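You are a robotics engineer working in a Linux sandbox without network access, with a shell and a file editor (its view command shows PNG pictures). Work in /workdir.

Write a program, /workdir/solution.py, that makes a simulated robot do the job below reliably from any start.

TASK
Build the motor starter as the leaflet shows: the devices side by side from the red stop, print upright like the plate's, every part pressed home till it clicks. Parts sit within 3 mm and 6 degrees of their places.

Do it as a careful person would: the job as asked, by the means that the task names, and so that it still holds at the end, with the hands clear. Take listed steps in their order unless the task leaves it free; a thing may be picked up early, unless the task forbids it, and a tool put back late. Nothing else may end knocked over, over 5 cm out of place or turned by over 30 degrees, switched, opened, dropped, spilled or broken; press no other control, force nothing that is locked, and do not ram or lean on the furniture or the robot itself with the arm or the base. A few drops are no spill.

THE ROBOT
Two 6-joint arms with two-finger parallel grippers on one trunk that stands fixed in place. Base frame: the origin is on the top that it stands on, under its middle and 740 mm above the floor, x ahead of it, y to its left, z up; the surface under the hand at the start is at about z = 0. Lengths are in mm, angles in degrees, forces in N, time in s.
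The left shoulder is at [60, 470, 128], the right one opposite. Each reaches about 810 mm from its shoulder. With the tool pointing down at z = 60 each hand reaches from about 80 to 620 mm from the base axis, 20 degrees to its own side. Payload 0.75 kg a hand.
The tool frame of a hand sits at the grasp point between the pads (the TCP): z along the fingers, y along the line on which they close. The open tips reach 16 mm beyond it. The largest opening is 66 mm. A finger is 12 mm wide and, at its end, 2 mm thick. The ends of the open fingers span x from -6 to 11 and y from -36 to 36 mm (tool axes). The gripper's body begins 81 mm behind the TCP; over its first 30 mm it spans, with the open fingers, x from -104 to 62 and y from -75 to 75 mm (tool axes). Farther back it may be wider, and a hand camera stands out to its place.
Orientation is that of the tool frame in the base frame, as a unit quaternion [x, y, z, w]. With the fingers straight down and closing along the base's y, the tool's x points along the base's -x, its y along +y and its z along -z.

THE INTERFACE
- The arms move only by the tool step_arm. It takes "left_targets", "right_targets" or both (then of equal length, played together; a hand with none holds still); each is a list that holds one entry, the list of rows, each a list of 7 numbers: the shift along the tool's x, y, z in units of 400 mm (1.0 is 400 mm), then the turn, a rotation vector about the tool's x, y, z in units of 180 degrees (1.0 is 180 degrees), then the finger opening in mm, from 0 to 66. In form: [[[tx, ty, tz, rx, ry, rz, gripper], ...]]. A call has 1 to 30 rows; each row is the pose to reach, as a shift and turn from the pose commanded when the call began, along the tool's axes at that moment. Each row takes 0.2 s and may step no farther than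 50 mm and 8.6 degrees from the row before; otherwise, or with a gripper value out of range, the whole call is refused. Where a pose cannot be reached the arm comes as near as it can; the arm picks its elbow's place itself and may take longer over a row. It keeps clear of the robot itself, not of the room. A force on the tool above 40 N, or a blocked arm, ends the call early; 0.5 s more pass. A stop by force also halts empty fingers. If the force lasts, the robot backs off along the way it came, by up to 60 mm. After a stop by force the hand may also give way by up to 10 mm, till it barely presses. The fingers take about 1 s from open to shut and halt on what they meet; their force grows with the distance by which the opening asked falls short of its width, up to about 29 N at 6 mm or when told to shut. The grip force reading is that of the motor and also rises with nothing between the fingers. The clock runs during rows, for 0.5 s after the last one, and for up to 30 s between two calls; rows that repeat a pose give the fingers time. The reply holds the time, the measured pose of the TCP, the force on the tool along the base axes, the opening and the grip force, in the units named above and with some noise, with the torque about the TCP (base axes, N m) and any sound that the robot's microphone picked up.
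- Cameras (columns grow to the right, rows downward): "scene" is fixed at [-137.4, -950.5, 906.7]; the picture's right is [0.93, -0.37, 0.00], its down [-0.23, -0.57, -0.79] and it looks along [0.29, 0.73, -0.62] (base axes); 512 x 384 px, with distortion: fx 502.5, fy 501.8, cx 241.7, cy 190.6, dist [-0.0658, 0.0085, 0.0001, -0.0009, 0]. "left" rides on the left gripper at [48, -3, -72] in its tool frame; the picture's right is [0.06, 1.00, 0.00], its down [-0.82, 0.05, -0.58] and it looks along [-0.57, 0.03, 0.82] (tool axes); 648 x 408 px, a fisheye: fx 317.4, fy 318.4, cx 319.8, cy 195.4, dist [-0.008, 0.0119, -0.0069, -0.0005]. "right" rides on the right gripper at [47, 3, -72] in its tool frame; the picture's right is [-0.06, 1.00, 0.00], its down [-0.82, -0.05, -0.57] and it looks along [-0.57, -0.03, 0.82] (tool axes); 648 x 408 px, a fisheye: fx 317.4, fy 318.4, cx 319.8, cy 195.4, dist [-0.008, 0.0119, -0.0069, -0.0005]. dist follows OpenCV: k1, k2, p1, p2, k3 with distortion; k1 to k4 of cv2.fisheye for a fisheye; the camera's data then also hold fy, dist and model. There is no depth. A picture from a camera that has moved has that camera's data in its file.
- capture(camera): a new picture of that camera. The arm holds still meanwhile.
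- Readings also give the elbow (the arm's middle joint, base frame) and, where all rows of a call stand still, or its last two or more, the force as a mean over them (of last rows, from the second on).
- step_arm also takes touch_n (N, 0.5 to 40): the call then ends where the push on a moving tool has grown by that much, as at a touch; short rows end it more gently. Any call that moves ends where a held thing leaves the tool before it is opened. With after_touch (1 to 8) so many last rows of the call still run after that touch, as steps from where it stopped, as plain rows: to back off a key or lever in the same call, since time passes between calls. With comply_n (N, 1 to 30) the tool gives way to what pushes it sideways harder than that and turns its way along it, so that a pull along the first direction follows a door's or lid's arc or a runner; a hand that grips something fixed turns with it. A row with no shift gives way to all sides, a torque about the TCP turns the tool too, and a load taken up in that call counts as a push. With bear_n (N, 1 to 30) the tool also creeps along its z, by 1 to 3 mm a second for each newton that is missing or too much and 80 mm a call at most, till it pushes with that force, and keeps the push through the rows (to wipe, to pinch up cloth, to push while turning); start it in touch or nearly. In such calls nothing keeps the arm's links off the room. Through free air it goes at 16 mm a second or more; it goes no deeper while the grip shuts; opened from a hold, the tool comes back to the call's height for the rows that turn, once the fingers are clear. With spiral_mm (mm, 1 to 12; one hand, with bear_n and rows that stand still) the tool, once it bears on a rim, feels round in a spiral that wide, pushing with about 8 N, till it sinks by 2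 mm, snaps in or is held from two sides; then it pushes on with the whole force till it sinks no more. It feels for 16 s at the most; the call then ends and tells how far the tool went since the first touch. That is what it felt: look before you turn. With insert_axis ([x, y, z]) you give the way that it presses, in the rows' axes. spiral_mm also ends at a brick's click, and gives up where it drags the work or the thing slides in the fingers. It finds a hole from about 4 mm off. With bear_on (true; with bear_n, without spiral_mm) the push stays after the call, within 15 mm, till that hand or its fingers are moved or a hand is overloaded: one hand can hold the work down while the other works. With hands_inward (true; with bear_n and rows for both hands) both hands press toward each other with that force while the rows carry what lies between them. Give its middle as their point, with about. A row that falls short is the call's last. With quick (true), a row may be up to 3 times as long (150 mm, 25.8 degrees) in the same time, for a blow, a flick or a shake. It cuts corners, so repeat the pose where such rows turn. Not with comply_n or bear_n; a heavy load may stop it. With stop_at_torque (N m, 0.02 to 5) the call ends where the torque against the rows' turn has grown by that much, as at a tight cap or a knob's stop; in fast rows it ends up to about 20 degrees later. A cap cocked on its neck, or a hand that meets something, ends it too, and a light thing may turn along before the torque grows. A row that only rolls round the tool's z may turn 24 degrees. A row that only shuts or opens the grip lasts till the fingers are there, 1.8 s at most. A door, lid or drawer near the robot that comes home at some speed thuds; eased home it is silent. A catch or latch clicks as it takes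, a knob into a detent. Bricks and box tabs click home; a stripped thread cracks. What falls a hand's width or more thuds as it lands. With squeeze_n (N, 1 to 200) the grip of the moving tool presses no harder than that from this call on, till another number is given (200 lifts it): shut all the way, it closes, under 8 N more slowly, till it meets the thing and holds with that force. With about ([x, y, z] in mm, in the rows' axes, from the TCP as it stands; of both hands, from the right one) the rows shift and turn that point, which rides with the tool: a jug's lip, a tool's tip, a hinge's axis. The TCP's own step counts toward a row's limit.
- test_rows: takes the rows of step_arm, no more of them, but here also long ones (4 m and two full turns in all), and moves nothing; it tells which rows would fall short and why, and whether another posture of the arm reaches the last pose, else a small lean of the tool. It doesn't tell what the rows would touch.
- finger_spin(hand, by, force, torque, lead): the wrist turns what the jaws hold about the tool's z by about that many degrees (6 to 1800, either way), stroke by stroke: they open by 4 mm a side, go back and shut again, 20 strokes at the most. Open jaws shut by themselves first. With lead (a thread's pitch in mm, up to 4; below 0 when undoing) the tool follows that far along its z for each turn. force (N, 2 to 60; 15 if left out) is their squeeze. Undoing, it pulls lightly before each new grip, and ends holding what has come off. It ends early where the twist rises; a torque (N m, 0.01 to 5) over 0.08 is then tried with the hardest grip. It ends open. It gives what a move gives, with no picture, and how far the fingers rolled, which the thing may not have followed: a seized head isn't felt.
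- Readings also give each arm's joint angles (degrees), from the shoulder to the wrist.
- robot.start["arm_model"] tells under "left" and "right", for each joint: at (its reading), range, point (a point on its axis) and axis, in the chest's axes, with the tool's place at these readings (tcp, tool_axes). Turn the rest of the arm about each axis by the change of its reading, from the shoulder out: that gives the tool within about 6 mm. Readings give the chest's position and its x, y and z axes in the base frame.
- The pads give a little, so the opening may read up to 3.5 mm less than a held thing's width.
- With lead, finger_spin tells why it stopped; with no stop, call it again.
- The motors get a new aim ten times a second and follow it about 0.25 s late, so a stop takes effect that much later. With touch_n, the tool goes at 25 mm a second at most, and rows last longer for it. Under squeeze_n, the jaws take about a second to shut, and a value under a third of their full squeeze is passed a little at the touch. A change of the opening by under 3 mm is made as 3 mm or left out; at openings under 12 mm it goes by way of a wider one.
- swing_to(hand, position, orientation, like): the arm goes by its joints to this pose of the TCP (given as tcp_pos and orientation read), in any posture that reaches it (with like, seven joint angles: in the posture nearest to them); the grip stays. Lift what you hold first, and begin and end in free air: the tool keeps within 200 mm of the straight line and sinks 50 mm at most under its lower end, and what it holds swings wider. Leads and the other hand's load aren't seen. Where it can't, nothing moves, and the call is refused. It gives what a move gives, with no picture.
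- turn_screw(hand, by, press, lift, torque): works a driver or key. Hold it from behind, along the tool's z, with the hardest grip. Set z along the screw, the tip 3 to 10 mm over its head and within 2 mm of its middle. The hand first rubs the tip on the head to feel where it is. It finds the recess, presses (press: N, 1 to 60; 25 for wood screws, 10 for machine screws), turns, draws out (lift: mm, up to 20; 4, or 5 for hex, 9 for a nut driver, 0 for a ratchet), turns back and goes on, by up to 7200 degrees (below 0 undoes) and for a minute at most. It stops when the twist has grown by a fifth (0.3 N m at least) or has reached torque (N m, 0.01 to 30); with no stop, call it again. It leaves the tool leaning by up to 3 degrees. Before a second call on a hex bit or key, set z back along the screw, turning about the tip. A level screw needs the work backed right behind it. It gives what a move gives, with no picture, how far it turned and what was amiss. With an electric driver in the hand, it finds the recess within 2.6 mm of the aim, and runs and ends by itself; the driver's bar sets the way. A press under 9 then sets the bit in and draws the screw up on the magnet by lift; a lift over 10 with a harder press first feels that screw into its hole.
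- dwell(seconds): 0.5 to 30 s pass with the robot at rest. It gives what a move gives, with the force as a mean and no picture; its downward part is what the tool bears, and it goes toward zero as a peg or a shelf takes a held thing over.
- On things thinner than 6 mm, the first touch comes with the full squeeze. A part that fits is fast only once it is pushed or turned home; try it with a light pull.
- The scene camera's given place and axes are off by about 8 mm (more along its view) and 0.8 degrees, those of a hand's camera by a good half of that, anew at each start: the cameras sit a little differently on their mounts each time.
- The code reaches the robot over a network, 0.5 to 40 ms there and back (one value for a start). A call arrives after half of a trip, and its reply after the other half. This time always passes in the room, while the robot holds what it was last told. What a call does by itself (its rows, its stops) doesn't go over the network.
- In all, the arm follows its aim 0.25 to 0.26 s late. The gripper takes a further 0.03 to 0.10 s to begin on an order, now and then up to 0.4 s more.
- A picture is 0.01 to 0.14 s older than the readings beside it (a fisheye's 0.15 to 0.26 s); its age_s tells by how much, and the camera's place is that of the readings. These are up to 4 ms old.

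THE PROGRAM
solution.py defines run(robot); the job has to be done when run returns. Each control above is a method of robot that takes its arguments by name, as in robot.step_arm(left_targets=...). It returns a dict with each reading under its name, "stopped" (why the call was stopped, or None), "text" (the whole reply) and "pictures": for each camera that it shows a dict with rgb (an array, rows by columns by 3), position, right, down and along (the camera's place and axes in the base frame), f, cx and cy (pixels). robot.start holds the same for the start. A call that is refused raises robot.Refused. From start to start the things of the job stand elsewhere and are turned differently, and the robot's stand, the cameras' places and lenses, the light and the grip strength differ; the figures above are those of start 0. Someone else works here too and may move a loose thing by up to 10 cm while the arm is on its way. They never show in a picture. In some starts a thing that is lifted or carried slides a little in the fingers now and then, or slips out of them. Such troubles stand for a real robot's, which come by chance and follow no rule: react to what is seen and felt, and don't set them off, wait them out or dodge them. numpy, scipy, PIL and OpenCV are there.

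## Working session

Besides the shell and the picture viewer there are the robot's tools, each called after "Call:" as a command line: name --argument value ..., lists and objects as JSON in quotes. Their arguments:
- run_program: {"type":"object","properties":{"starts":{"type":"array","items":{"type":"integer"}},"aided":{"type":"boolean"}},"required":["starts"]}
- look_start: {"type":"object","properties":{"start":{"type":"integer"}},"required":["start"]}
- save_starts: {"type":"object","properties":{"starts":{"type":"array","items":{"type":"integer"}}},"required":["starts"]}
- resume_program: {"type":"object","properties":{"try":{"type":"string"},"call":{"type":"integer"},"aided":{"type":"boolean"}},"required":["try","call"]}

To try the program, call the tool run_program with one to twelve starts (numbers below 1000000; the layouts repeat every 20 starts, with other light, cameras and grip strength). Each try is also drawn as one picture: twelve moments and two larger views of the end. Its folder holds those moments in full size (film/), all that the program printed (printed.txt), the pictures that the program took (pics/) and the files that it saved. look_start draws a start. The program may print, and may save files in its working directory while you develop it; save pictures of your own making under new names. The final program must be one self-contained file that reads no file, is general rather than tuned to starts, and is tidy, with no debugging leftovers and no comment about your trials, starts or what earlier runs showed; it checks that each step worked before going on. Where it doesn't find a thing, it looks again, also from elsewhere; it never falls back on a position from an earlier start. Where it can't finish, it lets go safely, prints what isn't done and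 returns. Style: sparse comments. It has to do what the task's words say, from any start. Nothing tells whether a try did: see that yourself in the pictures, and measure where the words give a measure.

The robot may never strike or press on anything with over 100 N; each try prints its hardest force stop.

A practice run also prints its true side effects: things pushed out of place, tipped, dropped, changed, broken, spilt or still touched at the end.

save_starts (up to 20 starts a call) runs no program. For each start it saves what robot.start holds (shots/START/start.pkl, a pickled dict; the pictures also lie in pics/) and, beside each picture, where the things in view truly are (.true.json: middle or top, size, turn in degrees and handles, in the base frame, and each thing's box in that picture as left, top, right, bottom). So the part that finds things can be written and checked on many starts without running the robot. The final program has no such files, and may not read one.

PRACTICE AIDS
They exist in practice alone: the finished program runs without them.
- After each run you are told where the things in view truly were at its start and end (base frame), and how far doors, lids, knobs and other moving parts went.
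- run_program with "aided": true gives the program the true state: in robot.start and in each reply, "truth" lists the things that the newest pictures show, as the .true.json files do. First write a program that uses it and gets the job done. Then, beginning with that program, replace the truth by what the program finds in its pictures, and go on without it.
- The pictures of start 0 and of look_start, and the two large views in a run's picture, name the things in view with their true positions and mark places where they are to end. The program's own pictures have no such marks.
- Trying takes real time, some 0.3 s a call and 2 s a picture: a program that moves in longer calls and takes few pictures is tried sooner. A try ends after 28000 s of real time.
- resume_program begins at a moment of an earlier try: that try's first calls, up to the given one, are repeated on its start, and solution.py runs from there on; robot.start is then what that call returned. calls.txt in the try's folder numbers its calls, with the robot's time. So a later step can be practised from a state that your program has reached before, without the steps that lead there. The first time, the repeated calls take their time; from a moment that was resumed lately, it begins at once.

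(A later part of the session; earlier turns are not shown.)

Call:
run_program --starts '[56,57,58,59,60,61,62,63,64,65,66,67]'

```text
start 56: the program ran to its end; ended at 879 s after 491 calls; force stops 0; side effects: none; picture: runs/027_start56/film.png
truly, at the start (base frame, mm): circuit breaker middle [204.0, 346.0, 44.0], turned -80.0 degrees; fuse holder middle [212.0, 271.0, 43.0], turned -87.0 degrees; rail contactor middle [221.0, 201.0, 42.0], turned -81.0 degrees; blue timer middle [332.0, 373.0, 42.0], turned -85.0 degrees; relay socket middle [339.0, 311.0, 27.0], turned -78.0 degrees; grey terminal middle [224.0, -242.0, 31.0], turned -92.0 degrees; grey terminal middle [220.0, -294.0, 31.0], turned -99.0 degrees; grey terminal middle [215.0, -345.0, 31.0], turned -93.0 degrees; blue terminal middle [210.0, -399.0, 31.0], turned -97.0 degrees; earth terminal middle [309.0, -249.0, 31.0], turned -90.0 degrees; end stop middle [304.0, -304.0, 27.0], turned -92.0 degrees; fuse carrier middle [299.0, -364.0, 19.0], turned -91.0 degrees; auxiliary block middle [348.0, 230.0, 20.0], turned -79.0 degrees; orange relay middle [389.0, -287.0, 25.0], turned -91.0 degrees; yellow marker middle [381.0, -371.0, 19.0], turned -91.0 degrees; mounting plate middle [270.0, -25.0, 24.0], turned -90.0 degrees
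truly, at the end (base frame, mm): circuit breaker middle [270.0, 68.0, 49.0], turned -90.0 degrees; fuse holder middle [270.0, 33.0, 48.0], turned -90.0 degrees; rail contactor middle [270.0, 1.0, 47.0], turned -90.0 degrees; blue timer middle [271.0, -32.0, 47.0], turned -90.0 degrees; relay socket middle [270.0, -55.0, 32.0], turned -90.0 degrees; grey terminal middle [270.0, -88.0, 36.0], turned -90.0 degrees; grey terminal middle [270.0, -75.0, 36.0], turned -90.0 degrees; grey terminal middle [270.0, -100.0, 36.0], turned -90.0 degrees; blue terminal middle [270.0, -113.0, 36.0], turned -90.0 degrees; earth terminal middle [270.0, -125.0, 36.0], turned -90.0 degrees; end stop middle [270.0, -139.0, 32.0], turned -90.0 degrees; fuse carrier middle [270.0, 33.0, 89.0], turned -89.0 degrees; auxiliary block middle [270.0, 1.0, 90.0], turned -90.0 degrees; orange relay middle [270.0, -55.0, 63.0], turned -90.0 degrees; yellow marker middle [270.0, -139.0, 57.0], turned -89.0 degrees; terminal kit board middle [297.0, -329.0, 4.0], turned -95.0 degrees
grey terminal: it doesn't click
Every part has clicked home and was seen in its place.

start 57: the program ran to its end; ended at 842 s after 467 calls; force stops 0; side effects: none; picture: runs/027_start57/film.png
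truly, at the start (base frame, mm): circuit breaker middle [203.0, 365.0, 44.0], turned -80.0 degrees; fuse holder middle [211.0, 290.0, 43.0], turned -87.0 degrees; rail contactor middle [219.0, 220.0, 42.0], turned -81.0 degrees; blue timer middle [331.0, 392.0, 42.0], turned -85.0 degrees; relay socket middle [338.0, 330.0, 27.0], turned -78.0 degrees; grey terminal middle [211.0, -246.0, 31.0], turned -87.0 degrees; grey terminal middle [211.0, -298.0, 31.0], turned -94.0 degrees; grey terminal middle [211.0, -350.0, 31.0], turned -88.0 degrees; blue terminal middle [210.0, -404.0, 31.0], turned -92.0 degrees; earth terminal middle [296.0, -246.0, 31.0], turned -85.0 degrees; end stop middle [296.0, -301.0, 27.0], turned -87.0 degrees; fuse carrier middle [295.0, -361.0, 19.0], turned -86.0 degrees; auxiliary block middle [347.0, 249.0, 20.0], turned -79.0 degrees; orange relay middle [379.0, -277.0, 25.0], turned -86.0 degrees; yellow marker middle [378.0, -362.0, 19.0], turned -86.0 degrees; mounting plate middle [270.0, -25.0, 24.0], turned -90.0 degrees
truly, at the end (base frame, mm): circuit breaker middle [270.0, 68.0, 49.0], turned -90.0 degrees; fuse holder middle [270.0, 33.0, 48.0], turned -90.0 degrees; rail contactor middle [270.0, 1.0, 47.0], turned -90.0 degrees; blue timer middle [271.0, -31.0, 47.0], turned -90.0 degrees; relay socket middle [270.0, -55.0, 32.0], turned -90.0 degrees; grey terminal middle [270.0, -88.0, 36.0], turned -90.0 degrees; grey terminal middle [270.0, -75.0, 36.0], turned -90.0 degrees; grey terminal middle [270.0, -100.0, 36.0], turned -90.0 degrees; blue terminal middle [270.0, -113.0, 36.0], turned -90.0 degrees; earth terminal middle [270.0, -125.0, 36.0], turned -90.0 degrees; end stop middle [270.0, -139.0, 32.0],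 turned -90.0 degrees; fuse carrier middle [270.0, 33.0, 89.0], turned -90.0 degrees; auxiliary block middle [270.0, 1.0, 90.0], turned -90.0 degrees; orange relay middle [270.0, -55.0, 63.0], turned -90.0 degrees; yellow marker middle [270.0, -139.0, 57.0], turned -90.0 degrees; terminal kit board middle [291.0, -326.0, 4.0], turned -90.0 degrees
timer: stopped in row 5 (left hand): the held thing left the tool; the commanded pose is now the measured one
Every part has clicked home and was seen in its place.

start 58: the program ran to its end; ended at 812 s after 468 calls; force stops 0; side effects: none; picture: runs/027_start58/film.png
truly, at the start (base frame, mm): circuit breaker middle [254.0, 360.0, 44.0], turned -88.0 degrees; fuse holder middle [253.0, 285.0, 43.0], turned -95.0 degrees; rail contactor middle [252.0, 214.0, 42.0], turned -89.0 degrees; blue timer middle [385.0, 371.0, 42.0], turned -93.0 degrees; relay socket middle [384.0, 309.0, 27.0], turned -86.0 degrees; grey terminal middle [224.0, -247.0, 31.0], turned -90.0 degrees; grey terminal middle [221.0, -299.0, 31.0], turned -97.0 degrees; grey terminal middle [218.0, -351.0, 31.0], turned -91.0 degrees; blue terminal middle [215.0, -405.0, 31.0], turned -95.0 degrees; earth terminal middle [308.0, -252.0, 31.0], turned -88.0 degrees; end stop middle [305.0, -307.0, 27.0], turned -90.0 degrees; fuse carrier middle [302.0, -367.0, 19.0], turned -89.0 degrees; auxiliary block middle [383.0, 227.0, 20.0], turned -87.0 degrees; orange relay middle [390.0, -287.0, 25.0], turned -89.0 degrees; yellow marker middle [385.0, -371.0, 19.0], turned -89.0 degrees; mounting plate middle [270.0, -25.0, 24.0], turned -90.0 degrees
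truly, at the end (base frame, mm): circuit breaker middle [270.0, 68.0, 49.0], turned -90.0 degrees; fuse holder middle [270.0, 33.0, 48.0], turned -90.0 degrees; rail contactor middle [270.0, 1.0, 47.0], turned -90.0 degrees; blue timer middle [270.0, -31.0, 47.0], turned -90.0 degrees; relay socket middle [270.0, -55.0, 32.0], turned -90.0 degrees; grey terminal middle [270.0, -88.0, 36.0], turned -90.0 degrees; grey terminal middle [270.0, -75.0, 36.0], turned -90.0 degrees; grey terminal middle [270.0, -100.0, 36.0], turned -90.0 degrees; blue terminal middle [270.0, -113.0, 36.0], turned -90.0 degrees; earth terminal middle [270.0, -125.0, 36.0], turned -90.0 degrees; end stop middle [270.0, -139.0, 32.0], turned -90.0 degrees; fuse carrier middle [271.0, 33.0, 89.0], turned -90.0 degrees; auxiliary block middle [270.0, 1.0, 90.0], turned -90.0 degrees; orange relay middle [270.0, -55.0, 63.0], turned -90.0 degrees; yellow marker middle [270.0, -139.0, 57.0], turned -90.0 degrees; terminal kit board middle [299.0, -332.0, 4.0], turned -93.0 degrees
fuse carrier: it isn't where it was
Every part has clicked home and was seen in its place.

start 59: the program ran to its end; ended at 799 s after 448 calls; force stops 0; side effects: none; picture: runs/027_start59/film.png
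truly, at the start (base frame, mm): circuit breaker middle [223.0, 354.0, 44.0], turned -81.0 degrees; fuse holder middle [231.0, 279.0, 43.0], turned -88.0 degrees; rail contactor middle [238.0, 208.0, 42.0], turned -82.0 degrees; blue timer middle [351.0, 379.0, 42.0], turned -86.0 degrees; relay socket middle [357.0, 318.0, 27.0], turned -79.0 degrees; grey terminal middle [191.0, -248.0, 31.0], turned -84.0 degrees; grey terminal middle [194.0, -300.0, 31.0], turned -91.0 degrees; grey terminal middle [197.0, -352.0, 31.0], turned -85.0 degrees; blue terminal middle [200.0, -406.0, 31.0], turned -89.0 degrees; earth terminal middle [276.0, -243.0, 31.0], turned -82.0 degrees; end stop middle [279.0, -298.0, 27.0], turned -84.0 degrees; fuse carrier middle [283.0, -357.0, 19.0], turned -83.0 degrees; auxiliary block middle [366.0, 236.0, 20.0], turned -80.0 degrees; orange relay middle [360.0, -268.0, 25.0], turned -83.0 degrees; yellow marker middle [366.0, -353.0, 19.0], turned -83.0 degrees; mounting plate middle [270.0, -25.0, 24.0], turned -90.0 degrees
truly, at the end (base frame, mm): circuit breaker middle [270.0, 68.0, 49.0], turned -90.0 degrees; fuse holder middle [270.0, 33.0, 48.0], turned -90.0 degrees; rail contactor middle [270.0, 1.0, 47.0], turned -90.0 degrees; blue timer middle [270.0, -31.0, 47.0], turned -90.0 degrees; relay socket middle [270.0, -55.0, 32.0], turned -90.0 degrees; grey terminal middle [270.0, -100.0, 36.0], turned -90.0 degrees; grey terminal middle [270.0, -75.0, 36.0], turned -90.0 degrees; grey terminal middle [270.0, -88.0, 36.0], turned -90.0 degrees; blue terminal middle [270.0, -113.0, 36.0], turned -90.0 degrees; earth terminal middle [270.0, -125.0, 36.0], turned -90.0 degrees; end stop middle [270.0, -139.0, 32.0],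 turned -90.0 degrees; fuse carrier middle [270.0, 33.0, 89.0], turned -90.0 degrees; auxiliary block middle [270.0, 1.0, 90.0], turned -90.0 degrees; orange relay middle [270.0, -55.0, 63.0], turned -90.0 degrees; yellow marker middle [270.0, -139.0, 57.0], turned -90.0 degrees; terminal kit board middle [276.0, -323.0, 4.0], turned -87.0 degrees
Every part has clicked home and was seen in its place.

start 60: the program ran to its end; ended at 751 s after 424 calls; force stops 0; side effects: none; picture: runs/027_start60/film.png
truly, at the start (base frame, mm): circuit breaker middle [240.0, 358.0, 44.0], turned -87.0 degrees; fuse holder middle [240.0, 283.0, 43.0], turned -94.0 degrees; rail contactor middle [240.0, 212.0, 42.0], turned -88.0 degrees; blue timer middle [370.0, 369.0, 42.0], turned -92.0 degrees; relay socket middle [370.0, 307.0, 27.0], turned -85.0 degrees; grey terminal middle [237.0, -243.0, 31.0], turned -93.0 degrees; grey terminal middle [232.0, -295.0, 31.0], turned -100.0 degrees; grey terminal middle [226.0, -346.0, 31.0], turned -94.0 degrees; blue terminal middle [221.0, -400.0, 31.0], turned -98.0 degrees; earth terminal middle [322.0, -252.0, 31.0], turned -91.0 degrees; end stop middle [316.0, -307.0, 27.0], turned -93.0 degrees; fuse carrier middle [310.0, -366.0, 19.0], turned -92.0 degrees; auxiliary block middle [370.0, 225.0, 20.0], turned -86.0 degrees; orange relay middle [401.0, -291.0, 25.0], turned -92.0 degrees; yellow marker middle [392.0, -375.0, 19.0], turned -92.0 degrees; mounting plate middle [270.0, -25.0, 24.0], turned -90.0 degrees
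truly, at the end (base frame, mm): circuit breaker middle [270.0, 68.0, 49.0], turned -90.0 degrees; fuse holder middle [270.0, 33.0, 48.0], turned -90.0 degrees; rail contactor middle [270.0, 1.0, 47.0], turned -90.0 degrees; blue timer middle [270.0, -32.0, 47.0], turned -90.0 degrees; relay socket middle [270.0, -55.0, 32.0], turned -90.0 degrees; grey terminal middle [270.0, -100.0, 36.0], turned -90.0 degrees; grey terminal middle [270.0, -75.0, 36.0], turned -90.0 degrees; grey terminal middle [270.0, -88.0, 36.0], turned -90.0 degrees; blue terminal middle [270.0, -113.0, 36.0], turned -91.0 degrees; earth terminal middle [270.0, -125.0, 36.0], turned -90.0 degrees; end stop middle [270.0, -139.0, 32.0], turned -90.0 degrees; fuse carrier middle [270.0, 33.0, 89.0], turned -90.0 degrees; auxiliary block middle [270.0, 1.0, 90.0], turned -90.0 degrees; orange relay middle [270.0, -55.0, 63.0], turned -90.0 degrees; yellow marker middle [270.0, -139.0, 57.0], turned -90.0 degrees; terminal kit board middle [309.0, -331.0, 4.0], turned -96.0 degrees
Every part has clicked home and was seen in its place.

start 61: the program ran to its end; ended at 753 s after 425 calls; force stops 0; side effects: none; picture: runs/027_start61/film.png
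truly, at the start (base frame, mm): circuit breaker middle [188.0, 358.0, 44.0], turned -80.0 degrees; fuse holder middle [197.0, 284.0, 43.0], turned -87.0 degrees; rail contactor middle [205.0, 213.0, 42.0], turned -81.0 degrees; blue timer middle [316.0, 385.0, 42.0], turned -85.0 degrees; relay socket middle [323.0, 324.0, 27.0], turned -78.0 degrees; grey terminal middle [240.0, -246.0, 31.0], turned -89.0 degrees; grey terminal middle [238.0, -298.0, 31.0], turned -96.0 degrees; grey terminal middle [235.0, -350.0, 31.0], turned -90.0 degrees; blue terminal middle [233.0, -404.0, 31.0], turned -94.0 degrees; earth terminal middle [325.0, -250.0, 31.0], turned -87.0 degrees; end stop middle [322.0, -305.0, 27.0], turned -89.0 degrees; fuse carrier middle [320.0, -365.0, 19.0], turned -88.0 degrees; auxiliary block middle [333.0, 242.0, 20.0], turned -79.0 degrees; orange relay middle [406.0, -283.0, 25.0], turned -88.0 degrees; yellow marker middle [403.0, -368.0, 19.0], turned -88.0 degrees; mounting plate middle [270.0, -25.0, 24.0], turned -90.0 degrees
truly, at the end (base frame, mm): circuit breaker middle [270.0, 69.0, 49.0], turned -90.0 degrees; fuse holder middle [270.0, 33.0, 48.0], turned -90.0 degrees; rail contactor middle [270.0, 1.0, 47.0], turned -90.0 degrees; blue timer middle [270.0, -31.0, 47.0], turned -90.0 degrees; relay socket middle [270.0, -54.0, 32.0], turned -90.0 degrees; grey terminal middle [270.0, -100.0, 36.0], turned -90.0 degrees; grey terminal middle [270.0, -75.0, 36.0], turned -90.0 degrees; grey terminal middle [270.0, -87.0, 36.0], turned -90.0 degrees; blue terminal middle [270.0, -112.0, 36.0], turned -90.0 degrees; earth terminal middle [270.0, -125.0, 36.0], turned -90.0 degrees; end stop middle [270.0, -138.0, 32.0],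 turned -90.0 degrees; fuse carrier middle [270.0, 33.0, 89.0], turned -90.0 degrees; auxiliary block middle [270.0, 1.0, 90.0], turned -90.0 degrees; orange relay middle [270.0, -54.0, 63.0], turned -90.0 degrees; yellow marker middle [270.0, -138.0, 57.0], turned -90.0 degrees; terminal kit board middle [316.0, -330.0, 4.0], turned -92.0 degrees
Every part has clicked home and was seen in its place.

start 62: the program ran to its end; ended at 885 s after 495 calls; force stops 0; side effects: none; picture: runs/027_start62/film.png
truly, at the start (base frame, mm): circuit breaker middle [253.0, 336.0, 44.0], turned -86.0 degrees; fuse holder middle [254.0, 261.0, 43.0], turned -93.0 degrees; rail contactor middle [255.0, 190.0, 42.0], turned -87.0 degrees; blue timer middle [383.0, 349.0, 42.0], turned -91.0 degrees; relay socket middle [384.0, 287.0, 27.0], turned -84.0 degrees; grey terminal middle [208.0, -249.0, 31.0], turned -85.0 degrees; grey terminal middle [210.0, -301.0, 31.0], turned -92.0 degrees; grey terminal middle [212.0, -353.0, 31.0], turned -86.0 degrees; blue terminal middle [214.0, -407.0, 31.0], turned -90.0 degrees; earth terminal middle [293.0, -245.0, 31.0], turned -83.0 degrees; end stop middle [295.0, -300.0, 27.0], turned -85.0 degrees; fuse carrier middle [297.0, -360.0, 19.0], turned -84.0 degrees; auxiliary block middle [385.0, 205.0, 20.0], turned -85.0 degrees; orange relay middle [377.0, -272.0, 25.0], turned -84.0 degrees; yellow marker middle [380.0, -357.0, 19.0], turned -84.0 degrees; mounting plate middle [270.0, -25.0, 24.0], turned -90.0 degrees
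truly, at the end (base frame, mm): circuit breaker middle [270.0, 68.0, 49.0], turned -90.0 degrees; fuse holder middle [270.0, 33.0, 48.0], turned -90.0 degrees; rail contactor middle [270.0, 1.0, 47.0], turned -90.0 degrees; blue timer middle [271.0, -31.0, 47.0], turned -90.0 degrees; relay socket middle [270.0, -55.0, 32.0], turned -90.0 degrees; grey terminal middle [270.0, -100.0, 36.0], turned -89.0 degrees; grey terminal middle [270.0, -75.0, 36.0], turned -90.0 degrees; grey terminal middle [270.0, -88.0, 36.0], turned -90.0 degrees; blue terminal middle [270.0, -113.0, 36.0], turned -90.0 degrees; earth terminal middle [270.0, -125.0, 36.0], turned -90.0 degrees; end stop middle [270.0, -139.0, 32.0], turned -90.0 degrees; fuse carrier middle [270.0, 33.0, 89.0], turned -90.0 degrees; auxiliary block middle [270.0, 1.0, 90.0], turned -90.0 degrees; orange relay middle [270.0, -55.0, 63.0], turned -90.0 degrees; yellow marker middle [270.0, -139.0, 57.0], turned -90.0 degrees; terminal kit board middle [291.0, -326.0, 4.0], turned -88.0 degrees
contactor: stopped in row 7 (left hand): the held thing left the tool; the commanded pose is now the measured one
contactor: stopped in row 6 (left hand): the held thing left the tool; the commanded pose is now the measured one
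fuse carrier: it isn't where it was
Every part has clicked home and was seen in its place.

start 63: the program ran to its end; ended at 793 s after 445 calls; force stops 0; side effects: none; picture: runs/027_start63/film.png
truly, at the start (base frame, mm): circuit breaker middle [243.0, 337.0, 44.0], turned -83.0 degrees; fuse holder middle [248.0, 262.0, 43.0], turned -90.0 degrees; rail contactor middle [253.0, 191.0, 42.0], turned -84.0 degrees; blue timer middle [372.0, 357.0, 42.0], turned -88.0 degrees; relay socket middle [376.0, 295.0, 27.0], turned -81.0 degrees; grey terminal middle [213.0, -244.0, 31.0], turned -90.0 degrees; grey terminal middle [210.0, -296.0, 31.0], turned -97.0 degrees; grey terminal middle [208.0, -347.0, 31.0], turned -91.0 degrees; blue terminal middle [205.0, -401.0, 31.0], turned -95.0 degrees; earth terminal middle [298.0, -248.0, 31.0], turned -88.0 degrees; end stop middle [295.0, -303.0, 27.0], turned -90.0 degrees; fuse carrier middle [292.0, -363.0, 19.0], turned -89.0 degrees; auxiliary block middle [382.0, 213.0, 20.0], turned -82.0 degrees; orange relay middle [379.0, -282.0, 25.0], turned -89.0 degrees; yellow marker middle [375.0, -367.0, 19.0], turned -89.0 degrees; mounting plate middle [270.0, -25.0, 24.0], turned -90.0 degrees
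truly, at the end (base frame, mm): circuit breaker middle [270.0, 69.0, 49.0], turned -90.0 degrees; fuse holder middle [270.0, 33.0, 48.0], turned -90.0 degrees; rail contactor middle [270.0, 1.0, 47.0], turned -90.0 degrees; blue timer middle [271.0, -31.0, 47.0], turned -90.0 degrees; relay socket middle [270.0, -55.0, 32.0], turned -90.0 degrees; grey terminal middle [270.0, -87.0, 36.0], turned -90.0 degrees; grey terminal middle [270.0, -75.0, 36.0], turned -90.0 degrees; grey terminal middle [270.0, -100.0, 36.0], turned -90.0 degrees; blue terminal middle [270.0, -112.0, 36.0], turned -90.0 degrees; earth terminal middle [270.0, -125.0, 36.0], turned -90.0 degrees; end stop middle [270.0, -138.0, 32.0], turned -90.0 degrees; fuse carrier middle [270.0, 33.0, 89.0], turned -90.0 degrees; auxiliary block middle [270.0, 1.0, 90.0], turned -90.0 degrees; orange relay middle [270.0, -55.0, 63.0], turned -90.0 degrees; yellow marker middle [270.0, -138.0, 57.0], turned -90.0 degrees; terminal kit board middle [289.0, -328.0, 4.0], turned -93.0 degrees
Every part has clicked home and was seen in its place.

start 64: the program ran to its end; ended at 774 s after 431 calls; force stops 0; side effects: none; picture: runs/027_start64/film.png
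truly, at the start (base frame, mm): circuit breaker middle [218.0, 341.0, 44.0], turned -83.0 degrees; fuse holder middle [223.0, 266.0, 43.0], turned -90.0 degrees; rail contactor middle [228.0, 195.0, 42.0], turned -84.0 degrees; blue timer middle [347.0, 362.0, 42.0], turned -88.0 degrees; relay socket middle [351.0, 300.0, 27.0], turned -81.0 degrees; grey terminal middle [225.0, -253.0, 31.0], turned -83.0 degrees; grey terminal middle [228.0, -305.0, 31.0], turned -90.0 degrees; grey terminal middle [232.0, -356.0, 31.0], turned -84.0 degrees; blue terminal middle [236.0, -410.0, 31.0], turned -88.0 degrees; earth terminal middle [309.0, -247.0, 31.0], turned -81.0 degrees; end stop middle [313.0, -301.0, 27.0], turned -83.0 degrees; fuse carrier middle [318.0, -361.0, 19.0], turned -82.0 degrees; auxiliary block middle [356.0, 218.0, 20.0], turned -82.0 degrees; orange relay middle [394.0, -271.0, 25.0], turned -82.0 degrees; yellow marker middle [400.0, -355.0, 19.0], turned -82.0 degrees; mounting plate middle [270.0, -25.0, 24.0], turned -90.0 degrees
truly, at the end (base frame, mm): circuit breaker middle [270.0, 69.0, 49.0], turned -90.0 degrees; fuse holder middle [270.0, 33.0, 48.0], turned -90.0 degrees; rail contactor middle [270.0, 1.0, 47.0], turned -90.0 degrees; blue timer middle [271.0, -31.0, 47.0], turned -90.0 degrees; relay socket middle [270.0, -55.0, 32.0], turned -90.0 degrees; grey terminal middle [270.0, -87.0, 36.0], turned -90.0 degrees; grey terminal middle [270.0, -75.0, 36.0], turned -90.0 degrees; grey terminal middle [270.0, -100.0, 36.0], turned -90.0 degrees; blue terminal middle [270.0, -112.0, 36.0], turned -90.0 degrees; earth terminal middle [270.0, -125.0, 36.0], turned -90.0 degrees; end stop middle [270.0, -138.0, 32.0],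 turned -90.0 degrees; fuse carrier middle [270.0, 33.0, 89.0], turned -90.0 degrees; auxiliary block middle [270.0, 1.0, 90.0], turned -90.0 degrees; orange relay middle [270.0, -55.0, 63.0], turned -90.0 degrees; yellow marker middle [270.0, -138.0, 57.0], turned -90.0 degrees; terminal kit board middle [310.0, -327.0, 4.0], turned -86.0 degrees
Every part has clicked home and was seen in its place.

start 65: the program ran to its end; ended at 790 s after 440 calls; force stops 0; side effects: none; picture: runs/027_start65/film.png
truly, at the start (base frame, mm): circuit breaker middle [201.0, 363.0, 44.0], turned -83.0 degrees; fuse holder middle [206.0, 289.0, 43.0], turned -90.0 degrees; rail contactor middle [212.0, 218.0, 42.0], turned -84.0 degrees; blue timer middle [329.0, 385.0, 42.0], turned -88.0 degrees; relay socket middle [334.0, 324.0, 27.0], turned -81.0 degrees; grey terminal middle [230.0, -255.0, 31.0], turned -87.0 degrees; grey terminal middle [230.0, -307.0, 31.0], turned -94.0 degrees; grey terminal middle [230.0, -359.0, 31.0], turned -88.0 degrees; blue terminal middle [230.0, -413.0, 31.0], turned -92.0 degrees; earth terminal middle [315.0, -255.0, 31.0], turned -85.0 degrees; end stop middle [315.0, -310.0, 27.0], turned -87.0 degrees; fuse carrier middle [315.0, -370.0, 19.0], turned -86.0 degrees; auxiliary block middle [340.0, 242.0, 20.0], turned -82.0 degrees; orange relay middle [398.0, -285.0, 25.0], turned -86.0 degrees; yellow marker middle [398.0, -370.0, 19.0], turned -86.0 degrees; mounting plate middle [270.0, -25.0, 24.0], turned -90.0 degrees
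truly, at the end (base frame, mm): circuit breaker middle [270.0, 68.0, 49.0], turned -91.0 degrees; fuse holder middle [270.0, 33.0, 48.0], turned -90.0 degrees; rail contactor middle [270.0, 1.0, 47.0], turned -90.0 degrees; blue timer middle [271.0, -32.0, 47.0], turned -90.0 degrees; relay socket middle [270.0, -55.0, 32.0], turned -90.0 degrees; grey terminal middle [270.0, -75.0, 36.0], turned -90.0 degrees; grey terminal middle [270.0, -88.0, 36.0], turned -90.0 degrees; grey terminal middle [270.0, -100.0, 36.0], turned -90.0 degrees; blue terminal middle [270.0, -113.0, 36.0], turned -90.0 degrees; earth terminal middle [270.0, -125.0, 36.0], turned -90.0 degrees; end stop middle [270.0, -139.0, 32.0], turned -90.0 degrees; fuse carrier middle [271.0, 33.0, 89.0], turned -90.0 degrees; auxiliary block middle [270.0, 1.0, 90.0], turned -90.0 degrees; orange relay middle [270.0, -55.0, 63.0], turned -90.0 degrees; yellow marker middle [270.0, -139.0, 57.0], turned -90.0 degrees; terminal kit board middle [310.0, -335.0, 4.0], turned -90.0 degrees
Every part has clicked home and was seen in its place.

start 66: the program ran to its end; ended at 859 s after 466 calls; force stops 0; side effects: none; picture: runs/027_start66/film.png
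truly, at the start (base frame, mm): circuit breaker middle [250.0, 349.0, 44.0], turned -90.0 degrees; fuse holder middle [247.0, 274.0, 43.0], turned -97.0 degrees; rail contactor middle [243.0, 203.0, 42.0], turned -91.0 degrees; blue timer middle [381.0, 355.0, 42.0], turned -95.0 degrees; relay socket middle [378.0, 293.0, 27.0], turned -88.0 degrees; grey terminal middle [229.0, -253.0, 31.0], turned -83.0 degrees; grey terminal middle [233.0, -305.0, 31.0], turned -90.0 degrees; grey terminal middle [236.0, -357.0, 31.0], turned -84.0 degrees; blue terminal middle [240.0, -411.0, 31.0], turned -88.0 degrees; earth terminal middle [314.0, -247.0, 31.0], turned -81.0 degrees; end stop middle [318.0, -302.0, 27.0], turned -83.0 degrees; fuse carrier middle [322.0, -362.0, 19.0], turned -82.0 degrees; auxiliary block middle [373.0, 211.0, 20.0], turned -89.0 degrees; orange relay middle [399.0, -272.0, 25.0], turned -82.0 degrees; yellow marker middle [405.0, -356.0, 19.0], turned -82.0 degrees; mounting plate middle [270.0, -25.0, 24.0], turned -90.0 degrees
truly, at the end (base frame, mm): circuit breaker middle [270.0, 68.0, 49.0], turned -90.0 degrees; fuse holder middle [271.0, 33.0, 48.0], turned -90.0 degrees; rail contactor middle [270.0, 1.0, 47.0], turned -90.0 degrees; blue timer middle [271.0, -31.0, 47.0], turned -90.0 degrees; relay socket middle [270.0, -55.0, 32.0], turned -90.0 degrees; grey terminal middle [270.0, -100.0, 36.0], turned -90.0 degrees; grey terminal middle [270.0, -75.0, 36.0], turned -90.0 degrees; grey terminal middle [270.0, -88.0, 36.0], turned -90.0 degrees; blue terminal middle [270.0, -113.0, 36.0], turned -90.0 degrees; earth terminal middle [270.0, -125.0, 36.0], turned -90.0 degrees; end stop middle [270.0, -139.0, 32.0],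 turned -90.0 degrees; fuse carrier middle [271.0, 33.0, 89.0], turned -90.0 degrees; auxiliary block middle [270.0, 1.0, 90.0], turned -90.0 degrees; orange relay middle [270.0, -55.0, 63.0], turned -90.0 degrees; yellow marker middle [270.0, -139.0, 57.0], turned -90.0 degrees; terminal kit board middle [315.0, -327.0, 4.0], turned -86.0 degrees
relay socket: it doesn't click
Every part has clicked home and was seen in its place.

start 67: the program ran to its end; ended at 782 s after 425 calls; force stops 0; side effects: none; picture: runs/027_start67/film.png
truly, at the start (base frame, mm): circuit breaker middle [210.0, 345.0, 44.0], turned -80.0 degrees; fuse holder middle [219.0, 270.0, 43.0], turned -87.0 degrees; rail contactor middle [228.0, 200.0, 42.0], turned -81.0 degrees; blue timer middle [337.0, 373.0, 42.0], turned -85.0 degrees; relay socket middle [345.0, 311.0, 27.0], turned -78.0 degrees; grey terminal middle [240.0, -255.0, 31.0], turned -88.0 degrees; grey terminal middle [239.0, -307.0, 31.0], turned -95.0 degrees; grey terminal middle [238.0, -359.0, 31.0], turned -89.0 degrees; blue terminal middle [238.0, -413.0, 31.0], turned -93.0 degrees; earth terminal middle [325.0, -257.0, 31.0], turned -86.0 degrees; end stop middle [324.0, -312.0, 27.0], turned -88.0 degrees; fuse carrier middle [323.0, -372.0, 19.0], turned -87.0 degrees; auxiliary block middle [356.0, 230.0, 20.0], turned -79.0 degrees; orange relay middle [407.0, -288.0, 25.0], turned -87.0 degrees; yellow marker middle [406.0, -373.0, 19.0], turned -87.0 degrees; mounting plate middle [270.0, -25.0, 24.0], turned -90.0 degrees
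truly, at the end (base frame, mm): circuit breaker middle [270.0, 69.0, 49.0], turned -90.0 degrees; fuse holder middle [270.0, 33.0, 48.0], turned -90.0 degrees; rail contactor middle [270.0, 1.0, 47.0], turned -90.0 degrees; blue timer middle [270.0, -32.0, 47.0], turned -90.0 degrees; relay socket middle [270.0, -55.0, 32.0], turned -90.0 degrees; grey terminal middle [270.0, -87.0, 36.0], turned -90.0 degrees; grey terminal middle [270.0, -75.0, 36.0], turned -90.0 degrees; grey terminal middle [270.0, -100.0, 36.0], turned -89.0 degrees; blue terminal middle [270.0, -112.0, 36.0], turned -90.0 degrees; earth terminal middle [270.0, -125.0, 36.0], turned -90.0 degrees; end stop middle [270.0, -138.0, 32.0], turned -90.0 degrees; fuse carrier middle [270.0, 33.0, 89.0], turned -90.0 degrees; auxiliary block middle [270.0, 1.0, 90.0], turned -90.0 degrees; orange relay middle [270.0, -55.0, 63.0], turned -90.0 degrees; yellow marker middle [270.0, -138.0, 57.0], turned -90.0 degrees; terminal kit board middle [319.0, -337.0, 4.0], turned -91.0 degrees
Every part has clicked home and was seen in its place.
```

```bash
cd /workdir && cmp solution.py tmp/solution_027.py && echo "same as tested" && awk 'length>120' solution.py | wc -l && grep -nE "open\(|pickle|truth|import |TODO|start [0-9]" solution.py; grep -n '#' solution.py | cut -c1-150; for s in $(seq 56 67); do echo "$s: $(tr '\n' '|' < runs/027_start$s/printed.txt | cut -c1-220)"; done
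```

```text
same as tested
0
2:import copy
3:import re
4:from contextlib import suppress
6:import cv2
7:import numpy as np
8:from scipy.optimize import least_squares
9:from scipy.spatial.transform import Rotation
15:# ---------------------------------------------------------------- geometry
90:# ---------------------------------------------------------------- shapes
122:        self.plain = np.allclose(sorted(self.lo[:, 2]), sorted(self.size[2] - self.hi[:, 2]), atol=1)  # top like foot
202:# ---------------------------------------------------------------- the kit
203:# Each thing's own axes: x along the rail away from the red stop, y up its print, z up from its foot.
261:# ---------------------------------------------------------------- pictures
539:# ---------------------------------------------------------------- arms
542:FRICTION = np.array([0.33, 0.6, 0.44, 0.12, 0.11, 0.23])  # degrees by which a sliding joint trails its aim
543:STIFFNESS = np.array([1.2, 4.4, 3.9, 1.4, 0.7, 0.3])  # N m per degree
546:SMOOTH = [1, 3, 4, 5]  # the joints that can make small steps
680:            if before[3:] @ step[3:] < -90 ** 2:  # past half a turn
757:# ---------------------------------------------------------------- calibration
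804:# ---------------------------------------------------------------- hands
858:        if self.above(middle)[2, 3] > middle[2, 3] + 10:  # the hand or its load dips while it turns
927:# ---------------------------------------------------------------- the job
929:# In the leaflet's order: part, hand, seat on the plate (x, z), fingertips on the part (x, z), width there, weight
947:SEEN = 0.27  # the least score of a true match
948:TIPPING = 50  # how far the tool leans to take up a fallen part
971:        self.tries, self.checks = 0, 0  # checks: how many more looks may confirm a click
1026:    # ---- finding
1107:    # ---- picking
1200:            if grip is wanted and place[2, 2] > 0.7:  # its foot and its top show only now
1205:    # ---- fitting
1321:                    if part.tipped and part.shape.plain:  # it may have been stood on its head
1344:            if hand.popped:  # a neighbour may have come off
56: grey terminal: it doesn't click|Every part has clicked home and was seen in its place.|
57: timer: stopped in row 5 (left hand): the held thing left the tool; the commanded pose is now the measured one|Every part has clicked home and was seen in its place.|
58: fuse carrier: it isn't where it was|Every part has clicked home and was seen in its place.|
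59: Every part has clicked home and was seen in its place.|
60: Every part has clicked home and was seen in its place.|
61: Every part has clicked home and was seen in its place.|
62: contactor: stopped in row 7 (left hand): the held thing left the tool; the commanded pose is now the measured one|contactor: stopped in row 6 (left hand): the held thing left the tool; the commanded pose is now the measu
63: Every part has clicked home and was seen in its place.|
64: Every part has clicked home and was seen in its place.|
65: Every part has clicked home and was seen in its place.|
66: relay socket: it doesn't click|Every part has clicked home and was seen in its place.|
67: Every part has clicked home and was seen in its place.|
```

View /workdir/runs/027_start62/film.png

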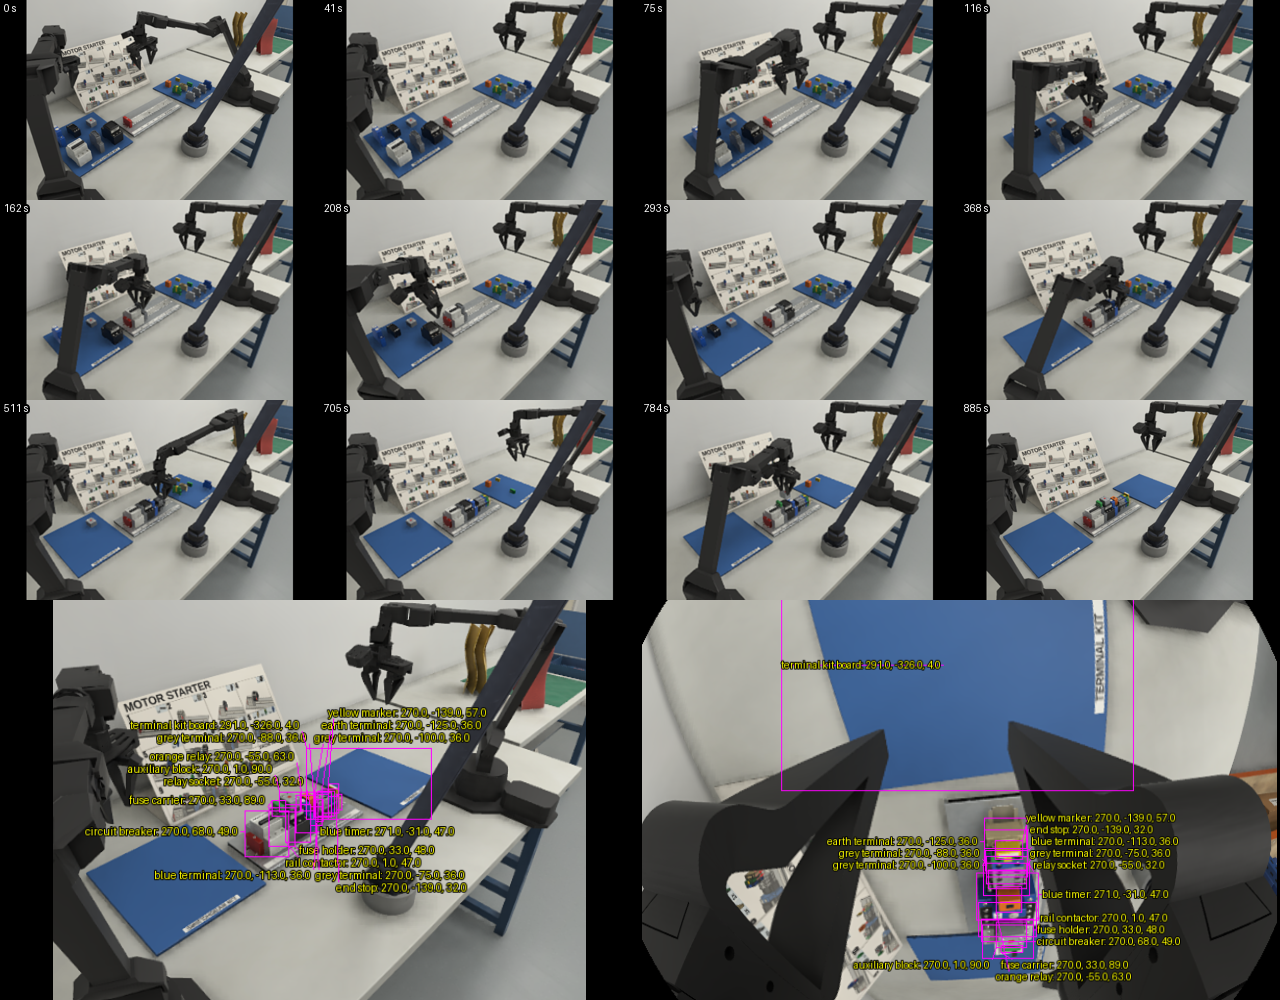

